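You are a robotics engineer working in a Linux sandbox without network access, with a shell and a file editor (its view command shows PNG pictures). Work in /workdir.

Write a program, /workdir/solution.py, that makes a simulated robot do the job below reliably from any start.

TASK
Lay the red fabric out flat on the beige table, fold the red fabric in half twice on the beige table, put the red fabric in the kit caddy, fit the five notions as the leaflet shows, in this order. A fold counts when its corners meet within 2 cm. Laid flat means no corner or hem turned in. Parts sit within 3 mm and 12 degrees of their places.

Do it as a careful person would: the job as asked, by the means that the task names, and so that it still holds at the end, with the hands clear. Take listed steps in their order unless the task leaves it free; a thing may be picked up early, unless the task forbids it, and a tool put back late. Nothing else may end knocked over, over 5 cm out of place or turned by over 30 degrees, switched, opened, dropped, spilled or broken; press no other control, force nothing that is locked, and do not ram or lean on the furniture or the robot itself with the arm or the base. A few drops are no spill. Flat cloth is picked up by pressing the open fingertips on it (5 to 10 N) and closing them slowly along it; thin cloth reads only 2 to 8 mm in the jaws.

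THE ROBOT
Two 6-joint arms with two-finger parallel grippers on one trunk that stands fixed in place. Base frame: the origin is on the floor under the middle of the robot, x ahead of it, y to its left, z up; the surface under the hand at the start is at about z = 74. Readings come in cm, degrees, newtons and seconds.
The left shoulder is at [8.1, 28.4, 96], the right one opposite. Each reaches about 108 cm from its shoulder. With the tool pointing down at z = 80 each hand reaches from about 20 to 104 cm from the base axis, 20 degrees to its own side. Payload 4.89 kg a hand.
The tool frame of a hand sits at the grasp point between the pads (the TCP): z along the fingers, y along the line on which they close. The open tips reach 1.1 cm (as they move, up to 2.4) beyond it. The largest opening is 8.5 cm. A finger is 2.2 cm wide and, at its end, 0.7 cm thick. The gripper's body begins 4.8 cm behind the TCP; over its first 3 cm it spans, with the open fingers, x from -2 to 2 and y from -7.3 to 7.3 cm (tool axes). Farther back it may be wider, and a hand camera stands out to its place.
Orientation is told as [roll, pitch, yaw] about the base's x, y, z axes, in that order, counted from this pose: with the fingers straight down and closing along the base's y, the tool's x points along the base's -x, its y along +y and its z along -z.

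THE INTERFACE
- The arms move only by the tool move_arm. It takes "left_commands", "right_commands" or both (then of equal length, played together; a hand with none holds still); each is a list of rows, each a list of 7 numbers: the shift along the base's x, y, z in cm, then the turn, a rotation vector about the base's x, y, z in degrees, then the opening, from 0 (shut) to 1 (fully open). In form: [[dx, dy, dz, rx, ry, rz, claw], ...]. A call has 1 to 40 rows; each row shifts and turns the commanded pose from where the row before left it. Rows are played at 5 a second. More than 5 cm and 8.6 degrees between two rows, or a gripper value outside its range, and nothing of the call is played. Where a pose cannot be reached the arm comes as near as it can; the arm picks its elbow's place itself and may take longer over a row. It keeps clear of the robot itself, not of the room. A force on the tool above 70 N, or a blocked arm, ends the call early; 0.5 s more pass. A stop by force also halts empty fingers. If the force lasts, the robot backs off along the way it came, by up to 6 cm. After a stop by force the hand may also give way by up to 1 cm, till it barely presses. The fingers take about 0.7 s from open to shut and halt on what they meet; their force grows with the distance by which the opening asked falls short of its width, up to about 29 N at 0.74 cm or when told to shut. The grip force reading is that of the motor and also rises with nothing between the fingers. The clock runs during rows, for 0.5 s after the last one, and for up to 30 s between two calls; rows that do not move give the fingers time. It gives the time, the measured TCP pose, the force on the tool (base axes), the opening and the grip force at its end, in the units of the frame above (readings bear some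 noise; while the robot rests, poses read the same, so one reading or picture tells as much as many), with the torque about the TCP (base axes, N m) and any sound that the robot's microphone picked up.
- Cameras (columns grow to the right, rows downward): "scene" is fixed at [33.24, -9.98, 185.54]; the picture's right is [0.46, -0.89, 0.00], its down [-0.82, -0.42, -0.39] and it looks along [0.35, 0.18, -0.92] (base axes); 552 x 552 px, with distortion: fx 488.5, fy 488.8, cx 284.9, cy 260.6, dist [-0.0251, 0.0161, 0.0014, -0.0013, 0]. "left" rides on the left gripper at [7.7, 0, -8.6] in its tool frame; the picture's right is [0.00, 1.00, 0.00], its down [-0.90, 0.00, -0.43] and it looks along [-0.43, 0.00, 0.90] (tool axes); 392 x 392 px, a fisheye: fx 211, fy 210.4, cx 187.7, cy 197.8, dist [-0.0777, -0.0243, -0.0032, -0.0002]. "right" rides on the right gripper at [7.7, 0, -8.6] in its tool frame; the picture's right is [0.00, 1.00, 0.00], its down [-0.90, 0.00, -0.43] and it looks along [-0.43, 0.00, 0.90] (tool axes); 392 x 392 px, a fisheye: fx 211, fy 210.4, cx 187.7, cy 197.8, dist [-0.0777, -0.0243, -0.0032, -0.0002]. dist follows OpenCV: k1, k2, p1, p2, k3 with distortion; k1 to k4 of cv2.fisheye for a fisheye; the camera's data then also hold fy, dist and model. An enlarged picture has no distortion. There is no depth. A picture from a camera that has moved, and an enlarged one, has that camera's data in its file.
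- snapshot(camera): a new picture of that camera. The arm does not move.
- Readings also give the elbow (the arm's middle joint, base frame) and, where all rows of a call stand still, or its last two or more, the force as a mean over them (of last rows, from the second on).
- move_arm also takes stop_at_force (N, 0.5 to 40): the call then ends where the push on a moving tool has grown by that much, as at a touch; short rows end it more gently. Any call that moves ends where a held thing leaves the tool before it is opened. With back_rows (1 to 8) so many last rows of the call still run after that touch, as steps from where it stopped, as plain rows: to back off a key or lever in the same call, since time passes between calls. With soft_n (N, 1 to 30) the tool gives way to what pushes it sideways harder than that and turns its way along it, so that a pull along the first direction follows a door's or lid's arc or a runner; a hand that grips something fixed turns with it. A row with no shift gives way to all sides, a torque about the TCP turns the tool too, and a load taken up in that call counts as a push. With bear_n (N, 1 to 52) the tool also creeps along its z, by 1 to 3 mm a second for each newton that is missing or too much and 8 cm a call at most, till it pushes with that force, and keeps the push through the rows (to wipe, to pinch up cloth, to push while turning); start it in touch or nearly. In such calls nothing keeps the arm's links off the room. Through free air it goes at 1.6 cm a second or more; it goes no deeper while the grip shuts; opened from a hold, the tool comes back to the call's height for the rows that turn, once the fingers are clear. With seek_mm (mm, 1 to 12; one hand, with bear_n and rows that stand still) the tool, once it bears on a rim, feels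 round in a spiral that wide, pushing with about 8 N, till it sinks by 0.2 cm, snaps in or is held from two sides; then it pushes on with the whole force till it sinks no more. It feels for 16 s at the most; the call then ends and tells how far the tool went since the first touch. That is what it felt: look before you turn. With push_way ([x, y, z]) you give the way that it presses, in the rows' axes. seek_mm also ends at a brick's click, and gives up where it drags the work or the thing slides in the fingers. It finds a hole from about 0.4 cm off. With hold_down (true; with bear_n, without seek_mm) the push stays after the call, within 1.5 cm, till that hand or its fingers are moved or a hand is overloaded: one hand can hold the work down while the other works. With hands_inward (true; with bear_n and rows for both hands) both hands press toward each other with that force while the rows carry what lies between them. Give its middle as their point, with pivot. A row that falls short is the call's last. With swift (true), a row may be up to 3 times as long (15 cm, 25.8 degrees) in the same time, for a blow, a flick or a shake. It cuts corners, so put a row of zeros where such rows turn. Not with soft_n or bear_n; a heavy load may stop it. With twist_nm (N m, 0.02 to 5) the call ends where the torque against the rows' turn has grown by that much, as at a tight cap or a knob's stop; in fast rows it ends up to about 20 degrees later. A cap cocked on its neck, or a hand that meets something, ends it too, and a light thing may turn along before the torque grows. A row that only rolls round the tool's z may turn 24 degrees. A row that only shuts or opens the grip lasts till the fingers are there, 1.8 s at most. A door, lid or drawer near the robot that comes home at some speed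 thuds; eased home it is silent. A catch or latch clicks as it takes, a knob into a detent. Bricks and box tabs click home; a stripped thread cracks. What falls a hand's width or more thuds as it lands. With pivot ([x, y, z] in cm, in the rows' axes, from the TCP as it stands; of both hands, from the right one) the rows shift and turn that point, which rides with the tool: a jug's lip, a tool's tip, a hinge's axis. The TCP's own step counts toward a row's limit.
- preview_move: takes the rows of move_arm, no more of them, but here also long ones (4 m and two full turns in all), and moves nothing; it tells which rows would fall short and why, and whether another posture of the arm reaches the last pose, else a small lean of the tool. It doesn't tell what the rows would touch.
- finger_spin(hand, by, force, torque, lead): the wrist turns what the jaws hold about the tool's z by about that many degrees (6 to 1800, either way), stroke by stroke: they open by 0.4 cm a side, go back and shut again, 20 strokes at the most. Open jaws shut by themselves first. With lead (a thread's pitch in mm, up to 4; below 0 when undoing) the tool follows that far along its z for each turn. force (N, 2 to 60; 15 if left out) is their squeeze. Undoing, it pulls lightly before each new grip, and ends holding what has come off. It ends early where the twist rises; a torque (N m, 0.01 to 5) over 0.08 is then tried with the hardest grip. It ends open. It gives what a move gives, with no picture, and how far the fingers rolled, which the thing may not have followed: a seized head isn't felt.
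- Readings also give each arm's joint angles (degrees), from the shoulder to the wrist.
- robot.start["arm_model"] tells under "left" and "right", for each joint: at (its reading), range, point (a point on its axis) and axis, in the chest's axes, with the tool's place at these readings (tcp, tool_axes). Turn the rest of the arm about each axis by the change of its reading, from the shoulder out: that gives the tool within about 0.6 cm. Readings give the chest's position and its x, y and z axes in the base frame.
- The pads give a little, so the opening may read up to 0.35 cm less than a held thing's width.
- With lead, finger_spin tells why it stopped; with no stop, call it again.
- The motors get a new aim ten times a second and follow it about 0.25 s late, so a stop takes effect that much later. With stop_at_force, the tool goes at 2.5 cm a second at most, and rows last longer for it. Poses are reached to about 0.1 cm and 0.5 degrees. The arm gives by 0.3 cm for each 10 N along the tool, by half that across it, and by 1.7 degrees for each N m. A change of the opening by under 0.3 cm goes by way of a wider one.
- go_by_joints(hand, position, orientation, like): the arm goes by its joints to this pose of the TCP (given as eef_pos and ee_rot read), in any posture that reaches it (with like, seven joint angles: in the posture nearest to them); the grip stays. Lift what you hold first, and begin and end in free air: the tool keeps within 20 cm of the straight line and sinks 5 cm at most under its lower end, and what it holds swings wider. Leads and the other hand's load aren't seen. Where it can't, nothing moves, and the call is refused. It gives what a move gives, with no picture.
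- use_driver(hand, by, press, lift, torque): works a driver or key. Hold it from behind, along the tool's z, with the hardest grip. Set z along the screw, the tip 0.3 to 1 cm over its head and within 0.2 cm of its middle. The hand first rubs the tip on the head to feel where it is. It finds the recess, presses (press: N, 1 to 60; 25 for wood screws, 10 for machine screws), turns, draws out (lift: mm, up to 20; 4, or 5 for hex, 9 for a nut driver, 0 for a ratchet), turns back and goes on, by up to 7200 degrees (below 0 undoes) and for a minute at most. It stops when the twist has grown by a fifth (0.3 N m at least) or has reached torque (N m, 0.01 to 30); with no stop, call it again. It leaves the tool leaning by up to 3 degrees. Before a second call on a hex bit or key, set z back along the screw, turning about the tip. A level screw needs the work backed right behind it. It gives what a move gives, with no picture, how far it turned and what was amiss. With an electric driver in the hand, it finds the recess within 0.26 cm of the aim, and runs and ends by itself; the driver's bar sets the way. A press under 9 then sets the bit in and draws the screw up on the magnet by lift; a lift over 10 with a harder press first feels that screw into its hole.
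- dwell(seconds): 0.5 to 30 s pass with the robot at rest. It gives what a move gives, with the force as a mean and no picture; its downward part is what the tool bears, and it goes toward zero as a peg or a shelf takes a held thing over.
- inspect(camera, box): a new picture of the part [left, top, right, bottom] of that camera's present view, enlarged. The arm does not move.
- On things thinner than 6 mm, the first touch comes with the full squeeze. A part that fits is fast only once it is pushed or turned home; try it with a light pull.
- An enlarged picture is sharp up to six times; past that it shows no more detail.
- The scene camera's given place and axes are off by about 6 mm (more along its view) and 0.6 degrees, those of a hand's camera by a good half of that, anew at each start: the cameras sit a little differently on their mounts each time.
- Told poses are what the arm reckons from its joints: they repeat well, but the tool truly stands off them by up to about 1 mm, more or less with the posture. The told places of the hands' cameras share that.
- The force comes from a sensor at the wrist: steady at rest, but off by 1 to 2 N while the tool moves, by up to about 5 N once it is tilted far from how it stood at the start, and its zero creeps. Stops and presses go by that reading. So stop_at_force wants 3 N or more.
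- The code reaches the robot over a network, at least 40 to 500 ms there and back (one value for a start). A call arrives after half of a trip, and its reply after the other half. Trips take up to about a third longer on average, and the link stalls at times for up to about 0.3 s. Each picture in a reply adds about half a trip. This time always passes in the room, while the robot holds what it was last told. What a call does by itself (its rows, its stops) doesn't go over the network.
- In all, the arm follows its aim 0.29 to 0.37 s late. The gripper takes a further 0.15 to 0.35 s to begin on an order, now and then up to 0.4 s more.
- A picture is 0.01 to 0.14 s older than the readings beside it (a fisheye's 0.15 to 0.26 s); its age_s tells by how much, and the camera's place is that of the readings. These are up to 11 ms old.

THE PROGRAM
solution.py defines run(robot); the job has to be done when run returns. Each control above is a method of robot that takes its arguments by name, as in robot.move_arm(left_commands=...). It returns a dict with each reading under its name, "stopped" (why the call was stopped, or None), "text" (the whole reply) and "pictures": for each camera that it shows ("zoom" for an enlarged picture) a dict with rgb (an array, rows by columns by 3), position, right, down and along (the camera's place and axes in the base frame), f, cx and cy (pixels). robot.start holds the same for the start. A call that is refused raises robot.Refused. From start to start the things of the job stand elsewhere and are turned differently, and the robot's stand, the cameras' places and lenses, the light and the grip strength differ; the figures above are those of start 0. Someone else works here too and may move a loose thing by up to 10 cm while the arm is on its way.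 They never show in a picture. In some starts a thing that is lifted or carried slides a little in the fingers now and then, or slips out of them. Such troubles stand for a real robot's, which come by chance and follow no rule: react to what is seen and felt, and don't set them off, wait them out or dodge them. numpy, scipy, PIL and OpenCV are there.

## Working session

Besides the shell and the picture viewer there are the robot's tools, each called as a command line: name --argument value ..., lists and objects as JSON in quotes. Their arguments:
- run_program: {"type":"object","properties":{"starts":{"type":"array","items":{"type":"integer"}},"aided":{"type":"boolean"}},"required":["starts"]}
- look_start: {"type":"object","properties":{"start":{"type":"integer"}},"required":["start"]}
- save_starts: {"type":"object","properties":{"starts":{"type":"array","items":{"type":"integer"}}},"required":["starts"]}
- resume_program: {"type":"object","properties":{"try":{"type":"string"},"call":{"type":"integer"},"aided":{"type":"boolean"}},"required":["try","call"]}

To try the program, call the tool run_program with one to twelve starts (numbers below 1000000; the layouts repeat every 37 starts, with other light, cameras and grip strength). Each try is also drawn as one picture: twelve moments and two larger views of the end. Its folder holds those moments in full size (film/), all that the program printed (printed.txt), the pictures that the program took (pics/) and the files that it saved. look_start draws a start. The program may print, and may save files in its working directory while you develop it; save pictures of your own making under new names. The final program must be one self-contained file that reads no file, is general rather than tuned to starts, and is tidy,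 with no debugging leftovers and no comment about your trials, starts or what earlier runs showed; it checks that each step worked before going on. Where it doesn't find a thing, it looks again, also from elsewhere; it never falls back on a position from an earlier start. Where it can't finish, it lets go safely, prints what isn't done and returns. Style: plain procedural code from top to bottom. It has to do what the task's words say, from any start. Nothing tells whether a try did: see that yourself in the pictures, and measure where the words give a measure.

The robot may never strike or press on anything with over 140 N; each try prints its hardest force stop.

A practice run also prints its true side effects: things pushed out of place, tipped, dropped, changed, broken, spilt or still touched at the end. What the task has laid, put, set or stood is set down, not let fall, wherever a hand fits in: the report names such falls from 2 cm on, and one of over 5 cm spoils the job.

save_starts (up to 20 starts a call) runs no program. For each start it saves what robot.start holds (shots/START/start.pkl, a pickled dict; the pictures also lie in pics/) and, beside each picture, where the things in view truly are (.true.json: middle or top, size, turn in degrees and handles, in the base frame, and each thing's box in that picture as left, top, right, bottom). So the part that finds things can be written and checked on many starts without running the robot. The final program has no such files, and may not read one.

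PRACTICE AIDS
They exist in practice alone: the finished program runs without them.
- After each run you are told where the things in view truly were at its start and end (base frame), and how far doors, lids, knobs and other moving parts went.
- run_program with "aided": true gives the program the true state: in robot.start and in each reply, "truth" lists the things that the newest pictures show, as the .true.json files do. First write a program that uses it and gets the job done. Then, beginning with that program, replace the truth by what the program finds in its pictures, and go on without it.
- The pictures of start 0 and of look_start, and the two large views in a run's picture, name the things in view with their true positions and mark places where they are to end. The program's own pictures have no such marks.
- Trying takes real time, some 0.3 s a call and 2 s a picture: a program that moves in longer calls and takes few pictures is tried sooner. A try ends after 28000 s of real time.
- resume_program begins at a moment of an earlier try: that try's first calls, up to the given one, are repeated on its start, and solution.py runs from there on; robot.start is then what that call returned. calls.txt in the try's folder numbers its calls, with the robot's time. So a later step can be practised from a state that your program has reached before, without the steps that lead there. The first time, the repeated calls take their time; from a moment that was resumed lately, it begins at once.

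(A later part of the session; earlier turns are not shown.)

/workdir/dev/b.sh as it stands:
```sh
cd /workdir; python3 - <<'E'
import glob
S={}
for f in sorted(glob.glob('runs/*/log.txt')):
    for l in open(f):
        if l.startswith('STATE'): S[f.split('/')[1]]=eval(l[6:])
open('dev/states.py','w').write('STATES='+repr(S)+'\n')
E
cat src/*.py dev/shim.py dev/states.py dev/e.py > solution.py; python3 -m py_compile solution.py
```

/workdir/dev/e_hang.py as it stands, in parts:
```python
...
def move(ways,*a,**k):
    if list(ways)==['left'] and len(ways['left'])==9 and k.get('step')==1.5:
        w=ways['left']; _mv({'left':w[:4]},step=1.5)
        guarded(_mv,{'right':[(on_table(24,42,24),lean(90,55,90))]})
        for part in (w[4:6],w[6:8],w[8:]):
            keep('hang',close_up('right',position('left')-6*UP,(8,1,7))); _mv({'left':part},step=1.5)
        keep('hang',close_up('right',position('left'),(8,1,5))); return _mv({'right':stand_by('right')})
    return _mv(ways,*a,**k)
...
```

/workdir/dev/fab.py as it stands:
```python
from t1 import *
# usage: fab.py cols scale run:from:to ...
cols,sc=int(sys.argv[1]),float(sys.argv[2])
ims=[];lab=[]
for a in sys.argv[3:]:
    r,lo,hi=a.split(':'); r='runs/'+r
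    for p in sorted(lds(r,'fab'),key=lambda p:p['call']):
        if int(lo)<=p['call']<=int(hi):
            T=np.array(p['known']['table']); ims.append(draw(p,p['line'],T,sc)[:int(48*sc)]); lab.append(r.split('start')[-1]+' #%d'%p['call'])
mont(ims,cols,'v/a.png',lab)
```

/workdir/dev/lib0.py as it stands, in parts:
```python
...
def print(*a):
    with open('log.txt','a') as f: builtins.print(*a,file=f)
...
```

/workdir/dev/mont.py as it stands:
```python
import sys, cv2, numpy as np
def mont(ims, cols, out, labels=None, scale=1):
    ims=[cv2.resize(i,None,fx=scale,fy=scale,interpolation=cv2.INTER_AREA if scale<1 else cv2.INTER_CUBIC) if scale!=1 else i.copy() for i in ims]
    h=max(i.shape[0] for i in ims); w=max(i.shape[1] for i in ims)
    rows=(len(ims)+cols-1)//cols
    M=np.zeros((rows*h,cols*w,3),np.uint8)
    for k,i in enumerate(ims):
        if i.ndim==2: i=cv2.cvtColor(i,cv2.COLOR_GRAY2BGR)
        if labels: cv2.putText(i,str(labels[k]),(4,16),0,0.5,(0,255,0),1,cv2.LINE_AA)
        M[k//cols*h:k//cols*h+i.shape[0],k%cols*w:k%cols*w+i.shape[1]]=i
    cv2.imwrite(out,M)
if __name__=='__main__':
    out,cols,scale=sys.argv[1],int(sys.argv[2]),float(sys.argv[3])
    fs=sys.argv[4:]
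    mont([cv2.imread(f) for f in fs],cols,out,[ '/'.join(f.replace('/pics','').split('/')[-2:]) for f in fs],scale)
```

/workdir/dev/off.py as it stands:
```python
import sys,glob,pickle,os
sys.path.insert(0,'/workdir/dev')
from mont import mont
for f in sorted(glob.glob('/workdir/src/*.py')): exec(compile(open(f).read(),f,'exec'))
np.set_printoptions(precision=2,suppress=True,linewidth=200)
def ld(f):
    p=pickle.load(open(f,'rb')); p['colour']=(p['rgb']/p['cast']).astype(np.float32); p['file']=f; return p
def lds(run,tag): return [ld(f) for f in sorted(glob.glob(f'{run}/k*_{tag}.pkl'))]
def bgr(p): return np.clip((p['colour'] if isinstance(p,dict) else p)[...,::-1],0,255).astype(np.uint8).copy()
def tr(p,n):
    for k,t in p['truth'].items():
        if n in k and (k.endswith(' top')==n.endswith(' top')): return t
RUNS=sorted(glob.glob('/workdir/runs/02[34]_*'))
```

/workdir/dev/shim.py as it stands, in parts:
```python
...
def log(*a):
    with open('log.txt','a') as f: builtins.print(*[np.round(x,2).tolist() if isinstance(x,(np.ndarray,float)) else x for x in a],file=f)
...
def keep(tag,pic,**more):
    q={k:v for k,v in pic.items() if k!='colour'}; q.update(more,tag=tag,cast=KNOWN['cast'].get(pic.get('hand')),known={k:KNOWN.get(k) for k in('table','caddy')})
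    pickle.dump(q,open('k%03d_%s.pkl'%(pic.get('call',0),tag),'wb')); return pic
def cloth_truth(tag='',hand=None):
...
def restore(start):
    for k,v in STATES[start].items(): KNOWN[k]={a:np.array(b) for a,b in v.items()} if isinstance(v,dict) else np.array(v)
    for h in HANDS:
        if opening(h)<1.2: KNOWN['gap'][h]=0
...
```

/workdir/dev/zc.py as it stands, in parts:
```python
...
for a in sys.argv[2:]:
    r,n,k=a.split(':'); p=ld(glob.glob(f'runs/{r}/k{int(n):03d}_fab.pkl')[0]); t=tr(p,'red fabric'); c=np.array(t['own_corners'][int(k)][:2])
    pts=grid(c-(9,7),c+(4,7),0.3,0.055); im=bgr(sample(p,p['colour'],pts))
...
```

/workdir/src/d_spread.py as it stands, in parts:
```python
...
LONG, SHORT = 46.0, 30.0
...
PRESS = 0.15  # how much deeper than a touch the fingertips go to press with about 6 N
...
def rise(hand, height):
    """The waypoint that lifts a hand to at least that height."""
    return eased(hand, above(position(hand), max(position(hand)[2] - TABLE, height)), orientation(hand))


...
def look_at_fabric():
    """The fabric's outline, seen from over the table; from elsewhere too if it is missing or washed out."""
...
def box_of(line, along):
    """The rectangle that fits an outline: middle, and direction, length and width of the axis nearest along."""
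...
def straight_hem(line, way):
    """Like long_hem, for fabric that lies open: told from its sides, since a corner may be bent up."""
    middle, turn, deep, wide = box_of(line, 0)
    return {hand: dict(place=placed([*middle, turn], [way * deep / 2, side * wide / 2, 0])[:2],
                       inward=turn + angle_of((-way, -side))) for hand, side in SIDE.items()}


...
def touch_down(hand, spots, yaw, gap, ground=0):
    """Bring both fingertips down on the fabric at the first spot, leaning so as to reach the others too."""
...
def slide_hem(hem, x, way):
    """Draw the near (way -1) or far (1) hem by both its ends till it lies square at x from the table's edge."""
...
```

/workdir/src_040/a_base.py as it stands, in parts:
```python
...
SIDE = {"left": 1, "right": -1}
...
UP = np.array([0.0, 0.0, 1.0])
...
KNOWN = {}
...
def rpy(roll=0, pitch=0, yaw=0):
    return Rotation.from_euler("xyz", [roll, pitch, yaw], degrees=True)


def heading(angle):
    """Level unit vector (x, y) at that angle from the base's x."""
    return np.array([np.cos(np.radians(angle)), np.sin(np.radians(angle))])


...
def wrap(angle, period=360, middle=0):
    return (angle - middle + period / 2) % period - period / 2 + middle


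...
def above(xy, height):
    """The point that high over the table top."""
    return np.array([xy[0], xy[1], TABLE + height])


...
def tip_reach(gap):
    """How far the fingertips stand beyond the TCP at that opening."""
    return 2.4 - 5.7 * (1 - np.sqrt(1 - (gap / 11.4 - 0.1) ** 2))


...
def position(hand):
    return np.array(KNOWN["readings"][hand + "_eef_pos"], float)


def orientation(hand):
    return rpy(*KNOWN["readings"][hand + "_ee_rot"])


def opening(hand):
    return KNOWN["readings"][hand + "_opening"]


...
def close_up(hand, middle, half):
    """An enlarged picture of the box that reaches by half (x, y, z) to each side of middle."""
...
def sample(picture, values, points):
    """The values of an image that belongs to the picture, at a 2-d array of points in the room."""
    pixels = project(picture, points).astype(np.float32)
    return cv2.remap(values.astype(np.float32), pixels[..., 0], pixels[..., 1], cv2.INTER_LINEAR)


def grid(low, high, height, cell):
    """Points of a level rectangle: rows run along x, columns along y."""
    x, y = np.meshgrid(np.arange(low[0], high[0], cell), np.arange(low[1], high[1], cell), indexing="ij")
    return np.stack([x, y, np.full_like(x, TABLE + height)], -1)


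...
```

```bash
cd /workdir && cat > dev/cy.py <<'E'
import sys,re,glob,numpy as np
# per look: edge lengths; per pinch: which corner and how far
for r in sorted(sum((glob.glob('runs/%s*'%a) for a in sys.argv[1:]),[])):
    out=[]
    for l in open(r+'/log.txt'):
        if l.startswith('TRUE look'):
            C=np.array(eval(re.search(r'\[\[.*\]\]',l).group(0))); n=l.split()[1][4:]; a=int(l.split()[3])
            out.append(n+('(%s)'%' '.join(x[3:] for x in l.split(']] ')[1].split()[:4]) if a>1150 else '/%d'%a))
        if l.startswith('> pinch'):
            t=eval(re.search(r'\{.*\}',l).group(0)); d=np.linalg.norm(C[:,:2]-t['place'],axis=1); k=d.argmin()
            out.append('%s%s[c%d %.1f %.0f°]'%(l.split()[4][0],'+' if '-> True' in l else '-',k,d[k],t.get('angle',0)))
        if l.startswith('> hang'): out.append('H%.0f'%float(l.split('-> ')[1]))
        if l.startswith('> spread_fabric'): out.append('FLAT'); break
    print(r[5:],' '.join(out[2:])[:900]);print()
E
python3 dev/cy.py 045
```

```text
045_start39 r+[c3 0.1 94°] #117/0 #126/343 l+[c1 0.1 86°] H48 #142/782 l+[c2 0.1 90°] H33 H33 #167/330 r+[c0 0.2 90°] H49 #182/764 r+[c3 0.2 88°] H40 H41 #207(28.3 29.6 43.0 45.5) #214(27.7 29.6 42.6 45.3) #225(29.6 29.6 45.3 45.1) #244(29.7 29.6 45.4 45.2) FLAT

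045_start40 r+[c3 0.5 87°] #101/122 l-[c1 0.3 88°] #109/121 l+[c1 0.5 79°] H49 #124/844 l+[c2 0.2 90°] H36 H36 #149/311 r+[c0 3.2 105°] H49 #164/736 r+[c3 0.2 90°] H40 H40 #188(28.3 27.6 43.4 44.3) #195(28.6 27.6 42.8 44.3) #199(28.6 27.6 42.8 44.3) #209(29.5 28.0 45.2 44.0) #213(29.5 28.0 45.2 44.0) #231(29.4 28.2 45.4 43.9) #235(29.4 28.2 45.4 43.9) #245(29.4 28.1 45.4 43.9) #264(29.5 28.2 45.4 43.8) r+[c3 0.4 92°] l+[c2 0.1 89°] H43 #285(28.6 27.6 44.2 45.0) #292(27.4 27.3 44.5 45.0) #303(29.5 28.0 45.1 44.0) #307(29.5 28.0 45.1 44.0) #325(29.5 28.1 45.2 43.9) #329(29.5 28.1 45.2 43.9) #339(29.4 28.1 45.2 43.9) #358(29.5 28.1 45.2 43.8) #362(29.5 28.1 45.2 43.8) l+[c2 0.3 93°] r+[c3 0.3 90°] H42 #384(26.3 27.8 44.0 44.9) #391(26.3 27.8 44.1 44.8) #402(29.4 28.3 45.2 44.4) #406(29.4 28.3 45.2 44.4) #424(29.3 28.2 45.3 44.2) #435(29.4 28.3 45.1 44.0) #439(29.4 28.3 45.1 44.0) #457(29.4 28.0 45.1 43

045_start43 r+[c3 0.3 89°] #99/0 #108/387 l+[c1 1.5 68°] H49 #123/680 l+[c2 0.2 90°] H33 H34 #148/337 r+[c0 0.5 70°] H49 #163/793 r-[c3 0.1 89°] #171/807 r+[c3 0.0 81°] H42 H41 #195(27.2 29.6 43.3 45.7) #202(26.8 29.6 43.7 45.6) #213(29.4 29.7 45.3 45.6) #232(29.6 29.7 45.3 45.7) FLAT

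045_start44 r+[c3 0.1 86°] #99/116 #108/316 l+[c1 4.2 103°] H47 #124/825 l+[c2 0.0 94°] H36 H37 #149/249 r+[c0 4.2 90°] H49 #164/848 r+[c1 0.0 94°] H26 H25 #189/434 #198/548 l+[c3 0.9 107°] H49 #213/797 l+[c0 0.1 93°] H41 H41 #238(27.9 28.6 44.8 40.5) #245(28.6 28.6 44.7 40.2) #249(28.6 28.6 44.7 40.2) #259(29.3 28.3 45.0 42.6) #278(29.6 29.1 45.4 42.7) #282(29.6 29.1 45.4 42.7) #292(29.4 29.0 45.3 42.7) #311(29.4 29.0 45.2 42.6) r+[c1 1.8 95°] l+[c0 0.1 82°] H41 #333(28.0 26.5 45.3 41.1) #340(28.0 27.6 45.2 41.3) #351(29.7 28.9 45.2 42.7) #370(29.6 28.9 45.3 42.8) #381(29.7 28.9 45.3 42.8) #400(29.7 28.9 45.3 42.8) l+[c0 0.1 88°] r+[c1 1.4 91°] H42 #422(28.0 27.9 45.4 41.1) #429(28.4 28.0 45.3 41.2) #440(29.6 28.6 45.3 42.8) #444(29.6 28.6 45.3 42.8) #462(29.6 28.7 45.3 43.5) #473(29.6 28.6 45.3 43.6) #477(29.6 28.6 45.3 43.6) #495(29.7 29.1 45.3 43.6) r+[c1 0.9 108°] l+[c0 0.2 83°] H41 #517(27.6 2

045_start45 r+[c3 0.1 90°] #84/124 l+[c1 0.5 97°] H49 #99/850 l+[c2 0.2 91°] H41 H40 #124(28.3 28.9 43.1 45.9) #131(28.3 29.5 42.9 45.9) #135(28.3 29.5 42.9 45.9) #145(27.8 29.7 45.2 46.0) #149(27.8 29.7 45.2 46.0) #167(27.7 29.8 45.5 46.0) FLAT

045_start47 r+[c3 0.2 94°] #100/131 l-[c1 0.5 94°] #108/127 l-[c1 0.3 91°] #116/136 l+[c1 0.3 91°] H49 #131/572 l+[c2 5.0 93°] H42 H43 #154/444 #164/444 #173/444 r+[c0 5.3 119°] H49 #188/391 #198/391 r+[c1 9.5 112°] #212/0 #221/219 l+[c0 0.7 92°] H49 #236/444 #246/0 #255/187 l+[c0 2.8 115°] H34 #271/598 l-[c3 0.2 96°] #279/599 l+[c3 0.1 81°] H33 H32 #304/278 r+[c1 2.3 81°] H47 #320/719 r+[c2 0.2 95°] H40 H41 #345(26.0 27.7 43.7 44.6) #355/375 l+[c0 0.2 92°] H49 #370/825 l+[c3 0.1 89°] H41 H41 #395(28.3 28.0 42.8 45.0) #402(26.5 28.0 41.9 44.9) #413(29.4 28.5 44.9 44.9) #432(29.5 28.9 45.4 45.1) FLAT

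045_start49 r+[c3 0.3 94°] #115/147 l+[c1 0.5 78°] H48 #131/781 l+[c2 0.2 90°] H32 H32 #156/343 r+[c0 0.3 86°] H49 #171/666 r-[c3 0.3 91°] #179/674 r+[c3 0.3 84°] H40 H41 #204(27.3 25.5 42.7 45.6) #211/1137 #222(29.3 26.5 45.1 45.4) #233(29.3 26.4 45.1 45.3) r+[c3 0.8 96°] l+[c2 0.2 85°] H41 #255(26.0 25.9 44.0 45.7) #262/1126 #273(27.5 26.4 45.4 45.7) #284(26.9 26.5 45.6 45.6) l+[c2 0.2 83°] r+[c3 0.7 86°] H43 #306(23.8 25.4 44.2 45.7) #313/1106 #324(26.8 26.7 45.3 45.6) #335(26.8 26.5 45.1 45.6) r+[c3 0.5 85°] l+[c2 0.1 84°] H42 #357(26.1 25.7 42.8 45.7) #364/1117 #375(26.5 26.5 45.4 45.7) #386(26.6 26.4 45.3 45.6) r+[c3 0.6 88°] l+[c2 0.1 86°] H41 #408(26.9 26.0 42.9 45.8) #415/1117 #426(26.5 26.5 45.3 45.6) #437(26.5 26.5 45.1 45.6) l+[c2 0.1 86°] r+[c3 0.7 95°] H43 #459/1148 #466/1091 #477(26.4 26.5 45.4 45.6) #488(26.4 26.4 45.4 45.6) r+[c3 0.6 89°] l+[c2 0.0 86°] H42 #510/1149 #517/1096 #528(

045_start51 r+[c3 0.0 93°] #115/0 #124/398 l-[c1 0.1 90°] #132/403 l-[c1 0.1 87°] #141/405 l+[c1 0.0 84°] H49 #156/545 l+[c2 0.2 93°] H34 H35 #181/263 r+[c0 1.6 83°] H49 #196/797 r+[c3 0.2 85°] H42 H42 #220(28.3 27.5 43.2 45.6) #227(27.6 27.5 42.5 45.5) #238(29.5 29.8 45.0 45.4) #257(29.6 29.8 45.4 45.4) FLAT

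045_start52 r+[c3 0.1 109°] #101/148 #110/328 l+[c1 2.2 109°] H46 #126/970 l+[c0 0.2 100°] H23 H23 #151/110 #160/149 r+[c0 3.7 88°] H24 #176/549 r+[c3 0.1 89°] H29 H29 #201/353 #210/420 l+[c1 3.8 106°] H49 #225/789 l+[c2 0.1 98°] H41 H41 #249(26.9 26.1 43.6 42.7) #256(26.9 26.6 43.2 42.6) r+[c0 0.4 92°] #270/342 l+[c2 0.3 89°] H49 #285/801 l+[c3 0.3 90°] H24 H23 #310/425 r+[c1 6.0 104°] H49 #325/831 r+[c2 0.1 95°] H42 H41 #349/583 #359/325 l+[c0 0.2 80°] H49 #374/839 l+[c3 0.1 95°] H40 H41 #398(25.4 28.1 43.8 43.7) #405(24.3 28.1 44.0 43.7) #416(26.1 28.3 45.2 43.5) #435(26.1 28.9 45.4 44.2) #439(26.1 28.9 45.4 44.2) #449(26.3 28.7 45.2 44.4) #453(26.3 28.7 45.2 44.4) #471(26.3 28.8 45.3 44.2) l+[c3 0.1 90°] r+[c2 0.1 85°] H43 #493(28.2 27.2 44.0 44.7) #500(26.3 27.0 43.7 44.6) #511(29.5 28.7 45.1 44.6) #530(29.5 28.9 45.4 44.7) FLAT

045_start54 r+[c3 0.3 92°] #100/192 l-[c1 0.1 90°] #108/190 l+[c1 0.2 90°] H49 #123/826 l+[c2 0.2 92°] H35 H35 #148/236 r+[c0 1.1 72°] H49 #163/817 r+[c1 0.6 94°] H22 H22 #188/278 #197/411 l+[c0 0.3 85°] H37 #213/1129 l-[c3 0.2 90°] #221/1099 l+[c3 0.3 83°] H42 H43 #244/751 #254/341 r+[c1 1.0 59°] H49 #269/817 r+[c2 0.2 90°] H40 H40 #294(26.4 23.9 41.6 39.7) #301/1147 #312(29.1 25.3 44.2 40.1) #323(29.1 25.7 44.4 40.2) r+[c2 0.6 76°] l+[c3 0.3 99°] H42 #345/1138 #352/1097 #363(25.3 20.9 44.4 42.2) l+[c3 0.3 89°] r+[c2 1.3 72°] H43 #385(23.4 23.1 42.9 41.6) #392/1147 #403(25.5 23.8 45.2 42.2) #414(25.5 23.9 45.2 42.3) r+[c2 0.2 86°] l+[c3 0.4 92°] H42 #435/1136 #442/1098 #453(25.4 24.6 45.2 42.8) #464(25.5 24.6 45.3 42.7) r+[c2 0.2 80°] l+[c3 0.4 90°] H43 #485/1144 #492/1097 l+[c0 1.5 88°] #507/347 r+[c2 1.1 48°] H49 #522/811 r+[c1 0.4 107°] H39 H39 #547/1109 #554/1078 #565(29.0 28.8 45.1 44.4) #584(

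045_start55 r+[c3 0.6 63°] #84/256 l+[c1 0.3 83°] H49 #99/832 l+[c2 0.2 91°] H39 H38 #124(23.0 28.3 40.8 43.4) #134/432 r+[c0 0.2 91°] H49 #149/853 r+[c3 0.3 99°] H41 H41 #174(28.9 28.2 43.6 45.9) #181(28.0 28.2 44.1 45.8) #185(28.0 28.2 44.1 45.8) #195(29.7 29.7 45.4 45.8) #199(29.7 29.7 45.4 45.8) #217(29.7 29.7 45.4 45.8) #221(29.7 29.7 45.4 45.8) FLAT

045_start56 r+[c3 0.3 88°] #100/232 l-[c1 0.4 89°] #108/252 l-[c1 0.2 84°] #116/246 l+[c1 0.3 85°] H49 #131/835 l+[c2 0.3 90°] H36 H36 #156/264 r+[c0 2.8 90°] H49 #171/730 r+[c3 0.2 92°] H41 H40 #196(27.6 28.4 43.2 45.8) #203(27.3 28.4 43.3 45.7) #214(29.4 29.6 45.5 45.9) #233(29.6 29.7 45.5 45.8) FLAT
```

```bash
cd /workdir && python3 dev/fab.py 4 5 045_start49:200:290 045_start44:255:312 045_start54:310:325
```

```text
(no output)
```

View /workdir/v/a.png

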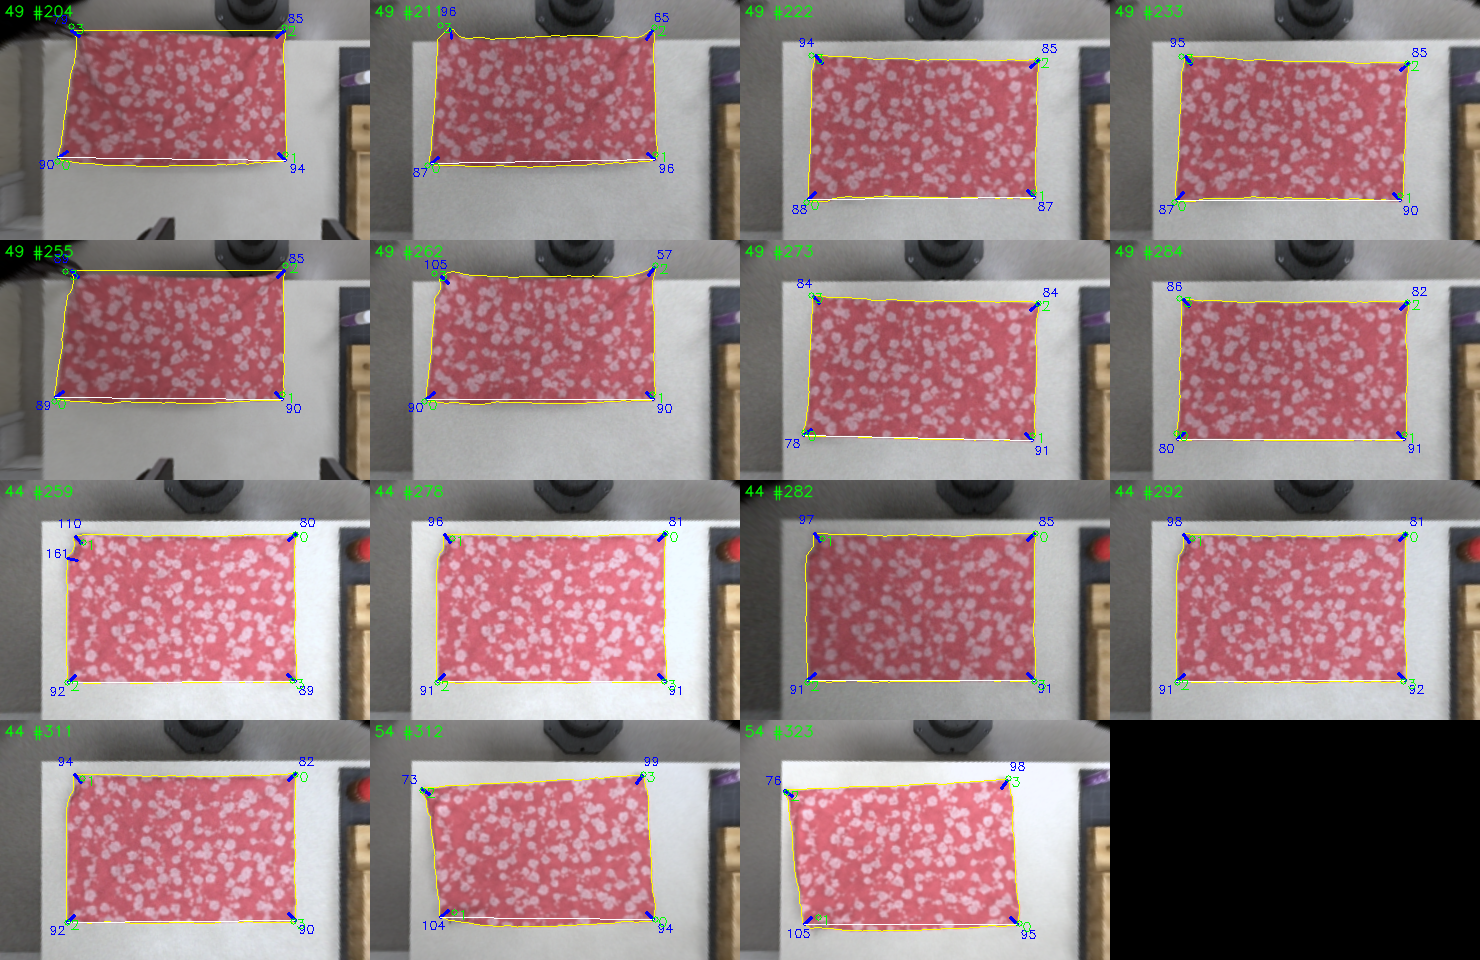

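```bash
cd /workdir && cat > dev/e.py <<'E'
def pinch2(hand, tip, inset, last):
    gaps = np.linspace(4, last, 9)
    yaw = wrap(tip["inward"], 180, -90 * SIDE[hand])
    if not touch_down(hand, [tip["place"] + inset * heading(tip["inward"])], yaw, gaps[0], 0):
        return False
    pressed, turned = position(hand) - (PRESS + tip_reach(gaps[0])) * UP, orientation(hand)
    move({hand: [(pressed + tip_reach(gap) * UP, rpy(yaw=2 * (gaps[0] - gap)) * turned, gap) for gap in gaps]}, rest=4)
    a=opening(hand),KNOWN['readings'][hand+'_gripper_force']
    move({hand: [position(hand) + 0.3 * UP, (), (), position(hand) + 3 * UP]}, step=1.5)
    log('RD',last,*a,opening(hand),KNOWN['readings'][hand+'_gripper_force'])
def experiment(robot):
    restore('040_start38')
    for g in (1,0.4,1,0.2,1,0.1,1,0.05,1,0.02):
        move({'left':[(None,None,g)]},rest=4)
        if g<1: log('RD empty',g,opening('left'),KNOWN['readings']['left_gripper_force'])
    for (way,hand,k),g in zip(((1,'right',0),(-1,'left',2),(-1,'right',3)),(0.1,0.2,0.3)):
        line=look_at_fabric()
        pinch2(hand,straight_hem(line,way)[hand],1.85,g); cloth_truth('held',hand)
        move({hand:[(position(hand)-1.5*UP),(None,None,4.0)]},rest=4); move({hand:[rise(hand,14)]},step=2)
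    line=look_at_fabric()
E
bash dev/b.sh
```

```text
(no output)
```

resume_program --try "040_start38" --call 158 --aided true

```text
start 38: the program ran to its end; ended at 358 s after 50 calls; force stops 0; side effects: none; picture: runs/046_start38/film.png
truly, at the start (base frame, cm): red fabric middle [60.2, -6.3, 76.2], its own corners [[67.5, -11.2, 74.6], [58.5, 4.8, 74.6], [62.2, -9.7, 78.7], [61.6, -21.8, 74.1]], 20% lying open; beige table top [81.5, 32.0, 74.0], turned 90.0 degrees; kit caddy top [70.3, 35.0, 75.1], turned -90.0 degrees; fabric glue pen middle [53.1, 55.3, 77.6], turned -159.0 degrees; round tape measure middle [45.8, 40.8, 75.4], turned -90.0 degrees; brass thimble middle [47.3, 64.6, 75.1], turned 3.0 degrees; pincushion middle [43.0, 26.6, 76.3], turned -43.0 degrees; chalk liner middle [48.3, 33.8, 77.3], turned 168.0 degrees; kit caddy middle [66.2, 35.0, 76.0], turned -90.0 degrees; black class mat middle [61.0, 35.0, 74.1], turned -90.0 degrees; leaflet middle [97.0, 12.2, 87.3], turned -81.0 degrees
truly, at the end (base frame, cm): red fabric middle [55.9, -12.4, 74.1], its own corners [[69.9, -35.8, 74.4], [69.5, 8.5, 74.1], [41.6, 10.5, 74.1], [40.3, -34.0, 74.8]], 98% lying open; beige table top [81.5, 32.0, 74.0], turned 90.0 degrees; kit caddy top [70.3, 35.0, 75.1], turned -90.0 degrees; fabric glue pen middle [53.1, 55.3, 77.6], turned -159.0 degrees; round tape measure middle [45.8, 40.8, 75.4], turned -90.0 degrees; brass thimble middle [47.3, 64.6, 75.1], turned 3.0 degrees; pincushion middle [43.0, 26.6, 76.3], turned -43.0 degrees; chalk liner middle [48.3, 33.8, 77.3], turned 168.0 degrees; black class mat middle [61.0, 35.0, 74.1], turned -90.0 degrees; kit caddy middle [66.2, 35.0, 76.0], turned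 -90.0 degrees
```

```bash
cd /workdir && grep '^RD\|Error\|^held\|^TRUE' runs/046_start38/log.txt | cut -c1-200; cat dev/e_hang.py | head -60; cat dev/hang.py
```

```text
RD empty 0.4 0.43 0.1
RD empty 0.2 0.24 0.0
RD empty 0.1 0.0 25.1
RD empty 0.05 0.0 24.9
RD empty 0.02 0.0 24.7
TRUE look#16 area 1361 [[70.8, -34.9, 74.1], [70.4, 9.4, 74.1], [42.2, 11.5, 74.1], [41.1, -33.9, 74.1]] 30:29.7 21:28.3 32:45.4 01:44.3 31:52.3 02:54.5 1.0 74.5
RD 0.1 0.2 31.2 0.2 30.9
held corner 0 2.46
TRUE look#27 area 1283 [[71.2, -34.9, 76.1], [71.1, 7.6, 74.1], [43.0, 11.0, 74.1], [42.9, -34.7, 74.1]] 30:28.4 21:28.3 32:45.7 01:42.5 31:50.8 02:53.9 0.95 76.4
RD 0.2 0.36 0.0 0.24 1.8
held corner 2 2.39
TRUE look#39 area 1268 [[70.4, -35.2, 75.0], [69.5, 8.6, 74.1], [42.2, 10.8, 74.3], [41.3, -33.2, 74.1]] 30:29.2 21:27.4 32:44.0 01:43.8 31:50.4 02:54.0 0.94 76.0
RD 0.3 0.24 0.1 0.24 0.4
held corner 3 1.89
TRUE look#50 area 1334 [[69.9, -35.8, 74.4], [69.5, 8.5, 74.1], [41.6, 10.5, 74.1], [40.3, -34.0, 74.8]] 30:29.7 21:28.0 32:44.5 01:44.3 31:51.6 02:54.3 0.98 74.9
CAP=1250
class Cap(Exception): pass
_oo=take_hem_end
def take_hem_end(h):
    if KNOWN['readings']['time_s']>CAP-400: raise Cap()
    return _oo(h)
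_sf=spread_fabric
def spread_fabric():
    if KNOWN['readings']['time_s']>CAP-500: raise Cap()
    return _sf()
_sn=sight_notion
def sight_notion(n):
    r=_sn(n)
    if r and length(r[0][:2]-seat_of(n))<3: log('> seat',n.split()[0],np.array([length(r[0][:2]-seat_of(n)),r[0][2]-TABLE]),'-> ')
    return r
_lh=lay_hem_down
def lay_hem_down(hands,i):
    if len(hands)==2:
        for h in hands: keep('tip',close_up(h,position(h)-orientation(h).apply(UP),(3,3,1)))
    _lh(hands,i)
_mv=move
def move(ways,*a,**k):
    if list(ways)==['left'] and len(ways['left'])==9 and k.get('step')==1.5:
        w=ways['left']; _mv({'left':w[:4]},step=1.5)
        guarded(_mv,{'right':[(on_table(24,42,24),lean(90,55,90))]})
        for part in (w[4:6],w[6:8],w[8:]):
            keep('hang',close_up('right',position('left')-6*UP,(8,1,7))); _mv({'left':part},step=1.5)
        keep('hang',close_up('right',position('left'),(8,1,5))); return _mv({'right':stand_by('right')})
    return _mv(ways,*a,**k)
def experiment(robot):
    c0=np.array(true('red fabric')['centre'][:2])
    get_ready()
    guarded(put_fabric_away)
    if length(c0-(64.7,-17.1))<0.3: guarded(fetch_fabric); look_at_fabric()
    for n in NOTIONS:
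        if KNOWN['readings']['time_s']<CAP: guarded(fit_notion,n)
    withdraw()
from off import *
ims=[];lab=[]
tag=sys.argv[1]; cols=int(sys.argv[2]); S=int(sys.argv[3])
for r in sys.argv[4:]:
    for p in lds('runs/'+r,tag):
        ims.append(cv2.resize(bgr(p),(S,S),interpolation=cv2.INTER_AREA)); lab.append(r[4:]+' #%d'%p['call'])
mont(ims,cols,'v/a.png',lab)
```

```bash
cd /workdir && cat > dev/zt.py <<'E'
from off import *
# zt.py cols run:call:corner  (wider view, centred)
ims=[];lab=[]
for a in sys.argv[2:]:
    r,n,k=a.split(':'); r=r.replace('_','_start'); p=ld(glob.glob(f'runs/{r}/k{int(n):03d}_fab.pkl')[0]); t=tr(p,'red fabric'); c=np.array(t['own_corners'][int(k)][:2])
    o=c-(9,16 if p['hand']=='left' else 4); pts=grid(o,o+(18,20),0.3,0.07); im=bgr(sample(p,p['colour'],pts))
    for i,q in enumerate(t['own_corners']): cv2.circle(im,tuple(int(v) for v in ((np.array(q[:2])-o)/0.07)[::-1]),2,(0,255,0),1)
    ims.append(im); lab.append(a+' z%.1f'%(t['own_corners'][int(k)][2]-74))
mont(ims,int(sys.argv[1]),'v/a.png',lab)
E
python3 dev/zt.py 5 045_49:115:1 045_40:101:1 045_40:109:1 040_38:83:1 045_44:108:1 045_49:131:1 045_40:124:1 045_52:110:1 040_38:98:1 045_44:124:1 045_45:84:1 045_56:100:1 045_56:116:1 045_39:126:1 045_51:141:1
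```

```text
(no output)
```

View /workdir/v/a.png

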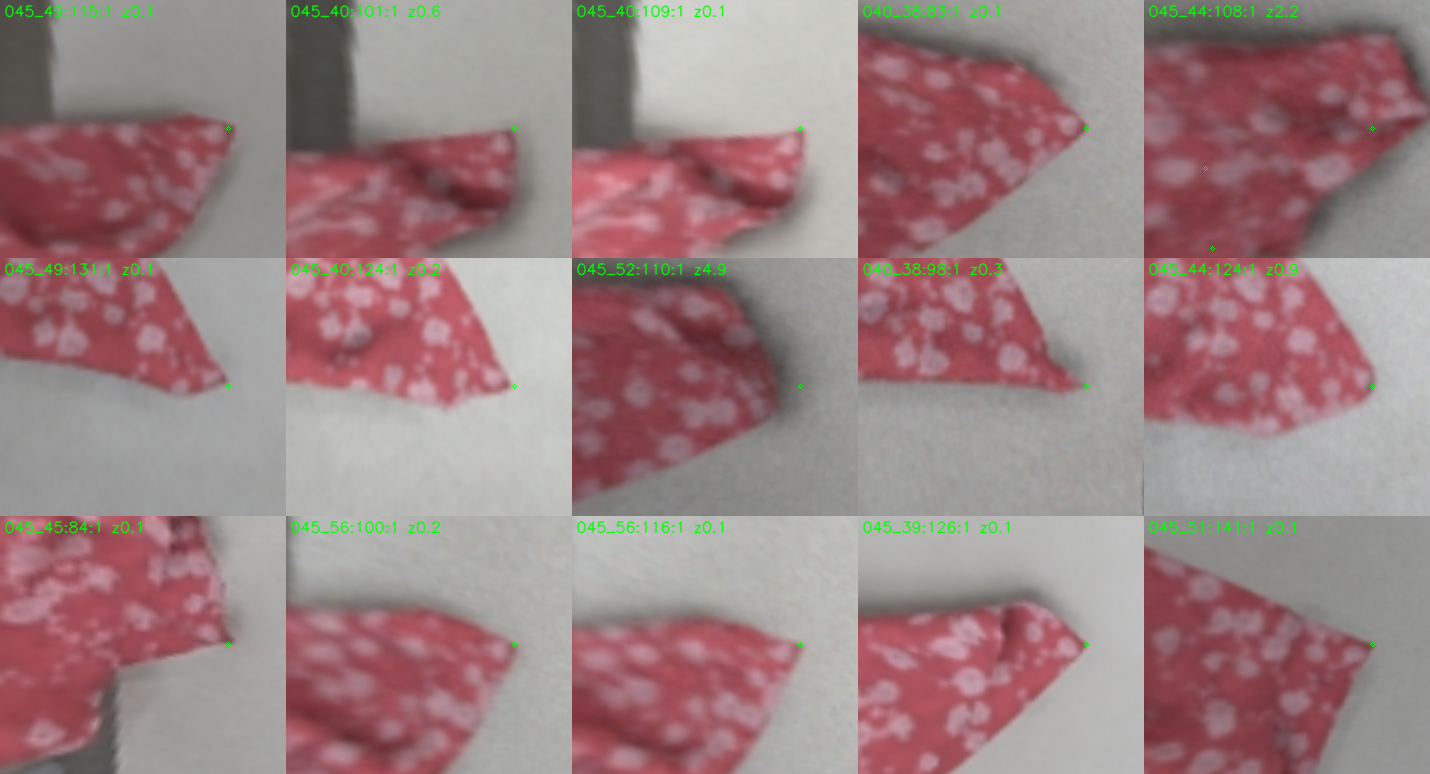

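```bash
cd /workdir && cat > dev/e.py <<'E'
def pinch2(hand, tip, inset, last, first):
    gaps = np.linspace(first, last, int((first-last)/0.42)+1)
    yaw = wrap(tip["inward"], 180, -90 * SIDE[hand])
    if not touch_down(hand, [tip["place"] + inset * heading(tip["inward"])], yaw, gaps[0], 0):
        return False
    pressed, turned = position(hand) - (PRESS + tip_reach(gaps[0])) * UP, orientation(hand)
    move({hand: [(pressed + tip_reach(gap) * UP, rpy(yaw=2 * (gaps[0] - gap)) * turned, gap) for gap in gaps]}, rest=5)
    a=opening(hand),KNOWN['readings'][hand+'_gripper_force']
    move({hand: [position(hand) + 0.3 * UP, (), (), position(hand) + 5 * UP+[*(2*heading(tip['inward'])),0]]}, step=1.5)
    log('RD',last,*a,opening(hand),KNOWN['readings'][hand+'_gripper_force'])
    keep('tip',close_up(hand,position(hand)-1.5*orientation(hand).apply(UP),(2,2,2)))
    move({hand:[(pressed+3.5*UP),(None,None,4.0)]},step=1.5,rest=4); move({hand:[rise(hand,10)]},step=2)
    keep('tip',close_up(hand,above(tip['place']+inset*heading(tip['inward']),0),(4,4,0)))
def experiment(robot):
    restore('040_start38')
    for g in (1,0.18,1,0.16,1,0.14,1,0.12):
        move({'left':[(None,None,g)]},rest=4)
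        if g<1: log('RD empty',g,opening('left'),KNOWN['readings']['left_gripper_force'])
    for g in (0.18,0.18,0,0):
        line=look_at_fabric(); h=straight_hem(line,1); n=straight_hem(line,-1)
        pinch2('right',dict(place=(h['right']['place']*0.6+n['right']['place']*0.4),inward=90+box_of(line,0)[1]),1.3,g,2.8)
        line=look_at_fabric()
        pinch2('right',straight_hem(line,-1)['right'],1.0,g,2.2)
    line=look_at_fabric()
    slide_hem(straight_hem(line,1),SHORT+6,1); line=look_at_fabric()
E
bash dev/b.sh
```

```text
(no output)
```

resume_program --try "040_start38" --call 158 --aided true

```text
start 38: the program ran to its end; ended at 473 s after 121 calls; force stops 0; side effects: none; picture: runs/047_start38/film.png
truly, at the start (base frame, cm): red fabric middle [60.2, -6.3, 76.2], its own corners [[67.5, -11.2, 74.6], [58.5, 4.8, 74.6], [62.2, -9.7, 78.7], [61.6, -21.8, 74.1]], 20% lying open; beige table top [81.5, 32.0, 74.0], turned 90.0 degrees; kit caddy top [70.3, 35.0, 75.1], turned -90.0 degrees; fabric glue pen middle [53.1, 55.3, 77.6], turned -159.0 degrees; round tape measure middle [45.8, 40.8, 75.4], turned -90.0 degrees; brass thimble middle [47.3, 64.6, 75.1], turned 3.0 degrees; pincushion middle [43.0, 26.6, 76.3], turned -43.0 degrees; chalk liner middle [48.3, 33.8, 77.3], turned 168.0 degrees; kit caddy middle [66.2, 35.0, 76.0], turned -90.0 degrees; black class mat middle [61.0, 35.0, 74.1], turned -90.0 degrees; leaflet middle [97.0, 12.2, 87.3], turned -81.0 degrees
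truly, at the end (base frame, cm): red fabric middle [59.5, -11.9, 74.1], its own corners [[74.0, -35.0, 74.1], [73.1, 9.2, 74.1], [44.9, 11.2, 74.1], [44.4, -34.4, 74.1]], 100% lying open; beige table top [81.5, 32.0, 74.0], turned 90.0 degrees; kit caddy top [70.3, 35.0, 75.1], turned -90.0 degrees; fabric glue pen middle [53.1, 55.3, 77.6], turned -159.0 degrees; round tape measure middle [45.8, 40.8, 75.4], turned -90.0 degrees; brass thimble middle [47.3, 64.6, 75.1], turned 3.0 degrees; pincushion middle [43.0, 26.6, 76.3], turned -43.0 degrees; chalk liner middle [48.3, 33.8, 77.3], turned 168.0 degrees; black class mat middle [61.0, 35.0, 74.1], turned -90.0 degrees; kit caddy middle [66.2, 35.0, 76.0], turned -90.0 degrees
```

```bash
cd /workdir && grep '^RD\|Error\|^held\|^TRUE' runs/047_start38/log.txt | cut -c1-200; python3 dev/hang.py tip 8 190 047_start38
```

```text
RD empty 0.18 0.07 0.1
RD empty 0.16 0.0 25.2
RD empty 0.14 0.0 25.1
RD empty 0.12 0.0 24.9
TRUE look#14 area 1360 [[70.8, -34.9, 74.1], [70.4, 9.4, 74.1], [42.2, 11.5, 74.1], [41.1, -33.9, 74.1]] 30:29.7 21:28.3 32:45.4 01:44.3 31:52.3 02:54.5 1.0 74.5
RD 0.18 0.2 30.9 0.2 30.4
TRUE look#26 area 1305 [[69.0, -35.3, 74.1], [70.4, 9.0, 74.1], [42.1, 11.0, 74.1], [42.8, -34.7, 74.1]] 30:26.2 21:28.4 32:45.7 01:44.3 31:51.7 02:53.5 0.96 76.3
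RD 0.18 0.2 0.1 0.2 0.1
TRUE look#38 area 1343 [[70.7, -35.4, 74.1], [70.1, 8.9, 74.1], [41.7, 10.5, 74.1], [42.0, -34.8, 74.1]] 30:28.7 21:28.4 32:45.3 01:44.3 31:52.0 02:54.3 0.99 75.0
RD 0.18 0.2 30.8 0.2 31.0
TRUE look#50 area 1304 [[69.5, -35.8, 74.1], [70.0, 8.5, 74.1], [41.6, 10.0, 74.1], [43.3, -35.7, 74.1]] 30:26.2 21:28.4 32:45.7 01:44.3 31:51.6 02:53.6 0.96 76.4
RD 0.18 0.12 0.1 0.16 0.1
TRUE look#62 area 1337 [[71.0, -35.8, 74.1], [69.7, 8.5, 74.1], [41.3, 9.5, 74.1], [42.7, -35.7, 74.1]] 30:28.3 21:28.4 32:45.2 01:44.3 31:51.8 02:54.2 0.99 75.2
RD 0 0.2 19.4 0.2 18.7
TRUE look#74 area 1301 [[69.9, -36.0, 74.1], [69.7, 8.2, 74.1], [41.3, 9.1, 74.1], [43.9, -36.5, 74.1]] 30:26.0 21:28.4 32:45.7 01:44.2 31:51.6 02:53.4 0.96 76.5
RD 0 0.16 0.9 0.0 24.5
TRUE look#86 area 1324 [[71.1, -36.0, 74.1], [69.5, 8.2, 74.1], [41.1, 8.8, 74.1], [43.2, -36.4, 74.1]] 30:27.9 21:28.4 32:45.2 01:44.2 31:51.8 02:53.9 0.98 75.4
RD 0 0.24 3.7 0.24 4.6
TRUE look#98 area 1303 [[70.2, -36.3, 74.1], [69.5, 8.0, 74.1], [41.0, 8.6, 74.1], [44.2, -37.0, 74.1]] 30:26.0 21:28.5 32:45.7 01:44.3 31:51.6 02:53.6 0.96 76.4
RD 0 0.0 0.1 0.0 0.0
TRUE look#110 area 1327 [[71.3, -36.2, 74.1], [69.4, 8.0, 74.1], [41.0, 8.4, 74.1], [43.4, -36.8, 74.1]] 30:27.9 21:28.4 32:45.3 01:44.2 31:51.8 02:53.9 0.98 75.4
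TRUE look#121 area 1363 [[74.0, -35.0, 74.1], [73.1, 9.2, 74.1], [44.9, 11.2, 74.1], [44.4, -34.4, 74.1]] 30:29.6 21:28.3 32:45.6 01:44.2 31:52.2 02:54.6 1.0 74.5
```

View /workdir/v/a.png

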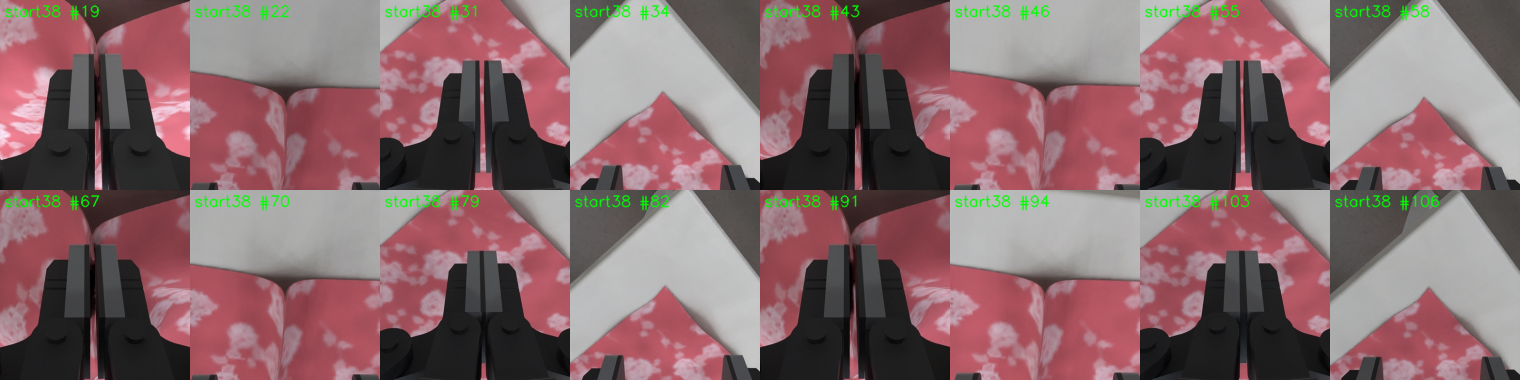

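```bash
cd /workdir && cat > dev/dm.py <<'E'
import sys,re,glob,numpy as np
from collections import defaultdict
rows=[]
def dev(C):
    # each corner's distance from where the rectangle through the best three puts it
    R=np.array([[0,0],[45.6,0],[45.6,29.7],[0,29.7]]); best=None
    for flip in (1,-1):
        Q=R*(1,flip); w=np.ones(4)
        for _ in range(30):
            a=np.average(Q,0,w); b=np.average(C[:,:2],0,w); z=np.sum(w*np.conj((Q-a)@[1,1j])*((C[:,:2]-b)@[1,1j])); z/=abs(z)
            d=abs((Q-a)@[1,1j]*z-(C[:,:2]-b)@[1,1j]); w=1/(0.1+d**2)
        if best is None or d.sum()<best.sum(): best=d
    return np.hypot(best,C[:,2]-74.1)
for r in sorted(sum((glob.glob('runs/%s_*'%a) for a in sys.argv[1:]),[])):
    ev={i:[] for i in range(4)}; F=None; n=0
    for l in open(r+'/log.txt'):
        if l.startswith('  #'): last=l
        if l.startswith('TRUE look'):
            C=np.array(eval(re.search(r'\[\[.*\]\]',l).group(0))); area=int(l.split()[3])
            if area>1200 and C[:,2].min()>73.9 and C[:,2].max()<76.2 and ' o0.' not in last and n>=0 and slid: F=C; break
            slid=False
        if l.startswith('  #') and re.search(r' l2 .* o0.00 r2 .* o0.00',l): slid=True
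        if l.startswith('> pinch') and 'angle' in l:
            t=eval(re.search(r'\{.*\}',l).group(0)); d=np.linalg.norm(C[:,:2]-t['place'],axis=1); k=d.argmin()
            kind='T' if C[:,2].max()>88 else 'H' if area>500 else 'I'
            if d[k]<7: ev[k].append('%s%s%.1f/%.0f%s'%(kind,'+' if '-> True' in l else '-',d[k],t['angle'],'/o'+re.search(r' o([\d.]+)',last).group(1) if '-> True' in l else ''))
    if F is not None:
        for k,d in enumerate(dev(F)): rows.append((d,r[5:].replace('start',''),k,ev[k]))
S=defaultdict(list)
for d,r,k,e in rows: S[k,''.join(sorted({x[0] for x in e}))].append(d)
for k in sorted(S): print(k,len(S[k]),np.sort(np.round(S[k],1)))
for d,r,k,e in sorted(rows,reverse=True)[:26]: print('%.1f'%d,r,'c%d'%k,*e)
E
python3 dev/dm.py 034 036 037 040 045
```

```text
(0, '') 14 [0.  0.  0.1 0.1 0.1 0.1 0.1 0.1 0.2 0.2 0.2 0.2 0.3 6.5]
(0, 'H') 7 [0.  0.1 0.2 0.2 0.2 1.3 1.4]
(0, 'HI') 1 [1.1]
(0, 'HIT') 1 [3.5]
(0, 'HT') 3 [0.1 0.4 1.5]
(0, 'IT') 2 [0.  0.6]
(0, 'T') 22 [0.  0.  0.  0.1 0.1 0.1 0.1 0.1 0.1 0.1 0.1 0.2 0.2 0.2 0.2 0.3 0.3 0.3
 0.4 4.4 5.5 8.4]
(1, 'H') 2 [0.1 0.2]
(1, 'HT') 7 [0.1 0.2 0.4 1.3 1.6 4.  7.4]
(1, 'IT') 1 [0.2]
(1, 'T') 40 [0.  0.1 0.1 0.1 0.1 0.1 0.1 0.1 0.1 0.1 0.1 0.1 0.1 0.2 0.2 0.2 0.2 0.2
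 0.3 0.4 0.5 0.5 0.5 0.6 0.6 0.7 0.8 1.2 1.3 1.6 1.8 1.8 1.9 2.1 2.2 2.2
 3.1 3.1 3.4 3.8]
(2, '') 4 [0.1 0.1 0.2 0.5]
(2, 'H') 39 [0.  0.  0.  0.  0.  0.  0.  0.  0.1 0.1 0.1 0.1 0.1 0.1 0.1 0.1 0.2 0.2
 0.2 0.2 0.2 0.3 0.3 0.3 0.3 0.3 0.3 0.3 0.3 0.4 0.4 0.4 0.4 0.6 0.7 0.8
 1.7 1.8 1.8]
(2, 'HT') 4 [0.  0.1 0.1 0.7]
(2, 'T') 3 [0.1 0.5 1. ]
(3, 'HI') 26 [0.1 0.1 0.1 0.2 0.2 0.2 0.2 0.2 0.2 0.3 0.3 0.4 0.4 0.4 0.4 0.5 0.5 0.5
 0.6 0.7 0.7 0.8 1.  1.  1.2 2.8]
(3, 'HIT') 3 [ 0.1  1.  12.4]
(3, 'I') 17 [0.1 0.1 0.1 0.2 0.2 0.2 0.2 0.4 0.4 0.6 0.6 0.8 1.  1.2 1.8 3.3 4.2]
(3, 'IT') 4 [0.  0.2 1.3 2.9]
12.4 034_0 c3 I+0.3/99/o0.21 H-0.2/91 H+0.1/85/o0.21 H+0.2/92/o0.17 H+0.2/93/o0.17 T+0.6/107/o0.17
8.4 036_4 c0 T+0.2/86/o0.24
7.4 045_54 c1 T-0.1/90 T+0.2/90/o0.20 H+0.6/94/o0.20 T+1.0/59/o0.36
6.5 040_41 c0
5.5 036_9 c0 T+0.2/91/o0.16
4.4 037_6 c0 T+1.6/95/o0.25
4.2 040_46 c3 I+0.4/66/o0.20
4.0 045_44 c1 T+4.2/103/o0.16 H+0.0/94/o0.16
3.8 034_16 c1 T-0.2/91 T+0.4/89/o0.16
3.5 045_52 c0 T+0.2/100/o0.32 I+3.7/88/o0.27 H+0.4/92/o0.21 T+0.2/80/o0.17
3.4 037_10 c1 T+3.4/85/o0.23
3.3 045_45 c3 I+0.1/90/o0.14
3.1 045_49 c1 T+0.5/78/o0.20
3.1 045_52 c1 T+2.2/109/o0.17 T+3.8/106/o0.21 T+6.0/104/o0.23
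2.9 037_7 c3 I+0.1/88/o0.22 T+4.2/106/o0.25
2.8 036_4 c3 I+0.1/72/o0.68 I+4.3/100/o0.32 H+0.0/91/o0.20
2.2 045_40 c1 T-0.3/88 T+0.5/79/o0.17
2.2 040_38 c1 T+0.1/85/o0.16
2.1 037_19 c1 T-0.6/91 T+0.6/95/o0.15
1.9 036_17 c1 T-3.4/134 T+3.1/133/o0.15
1.8 040_42 c3 I+0.1/89/o0.20
1.8 036_4 c1 T+0.2/90/o0.12
1.8 037_16 c1 T-0.2/91 T+3.7/124/o0.23
1.8 037_15 c2 H+0.1/92/o0.27
1.8 045_54 c2 H+0.2/92/o0.20 H+0.2/90/o0.24
1.7 036_4 c2 H+0.1/89/o0.20
```

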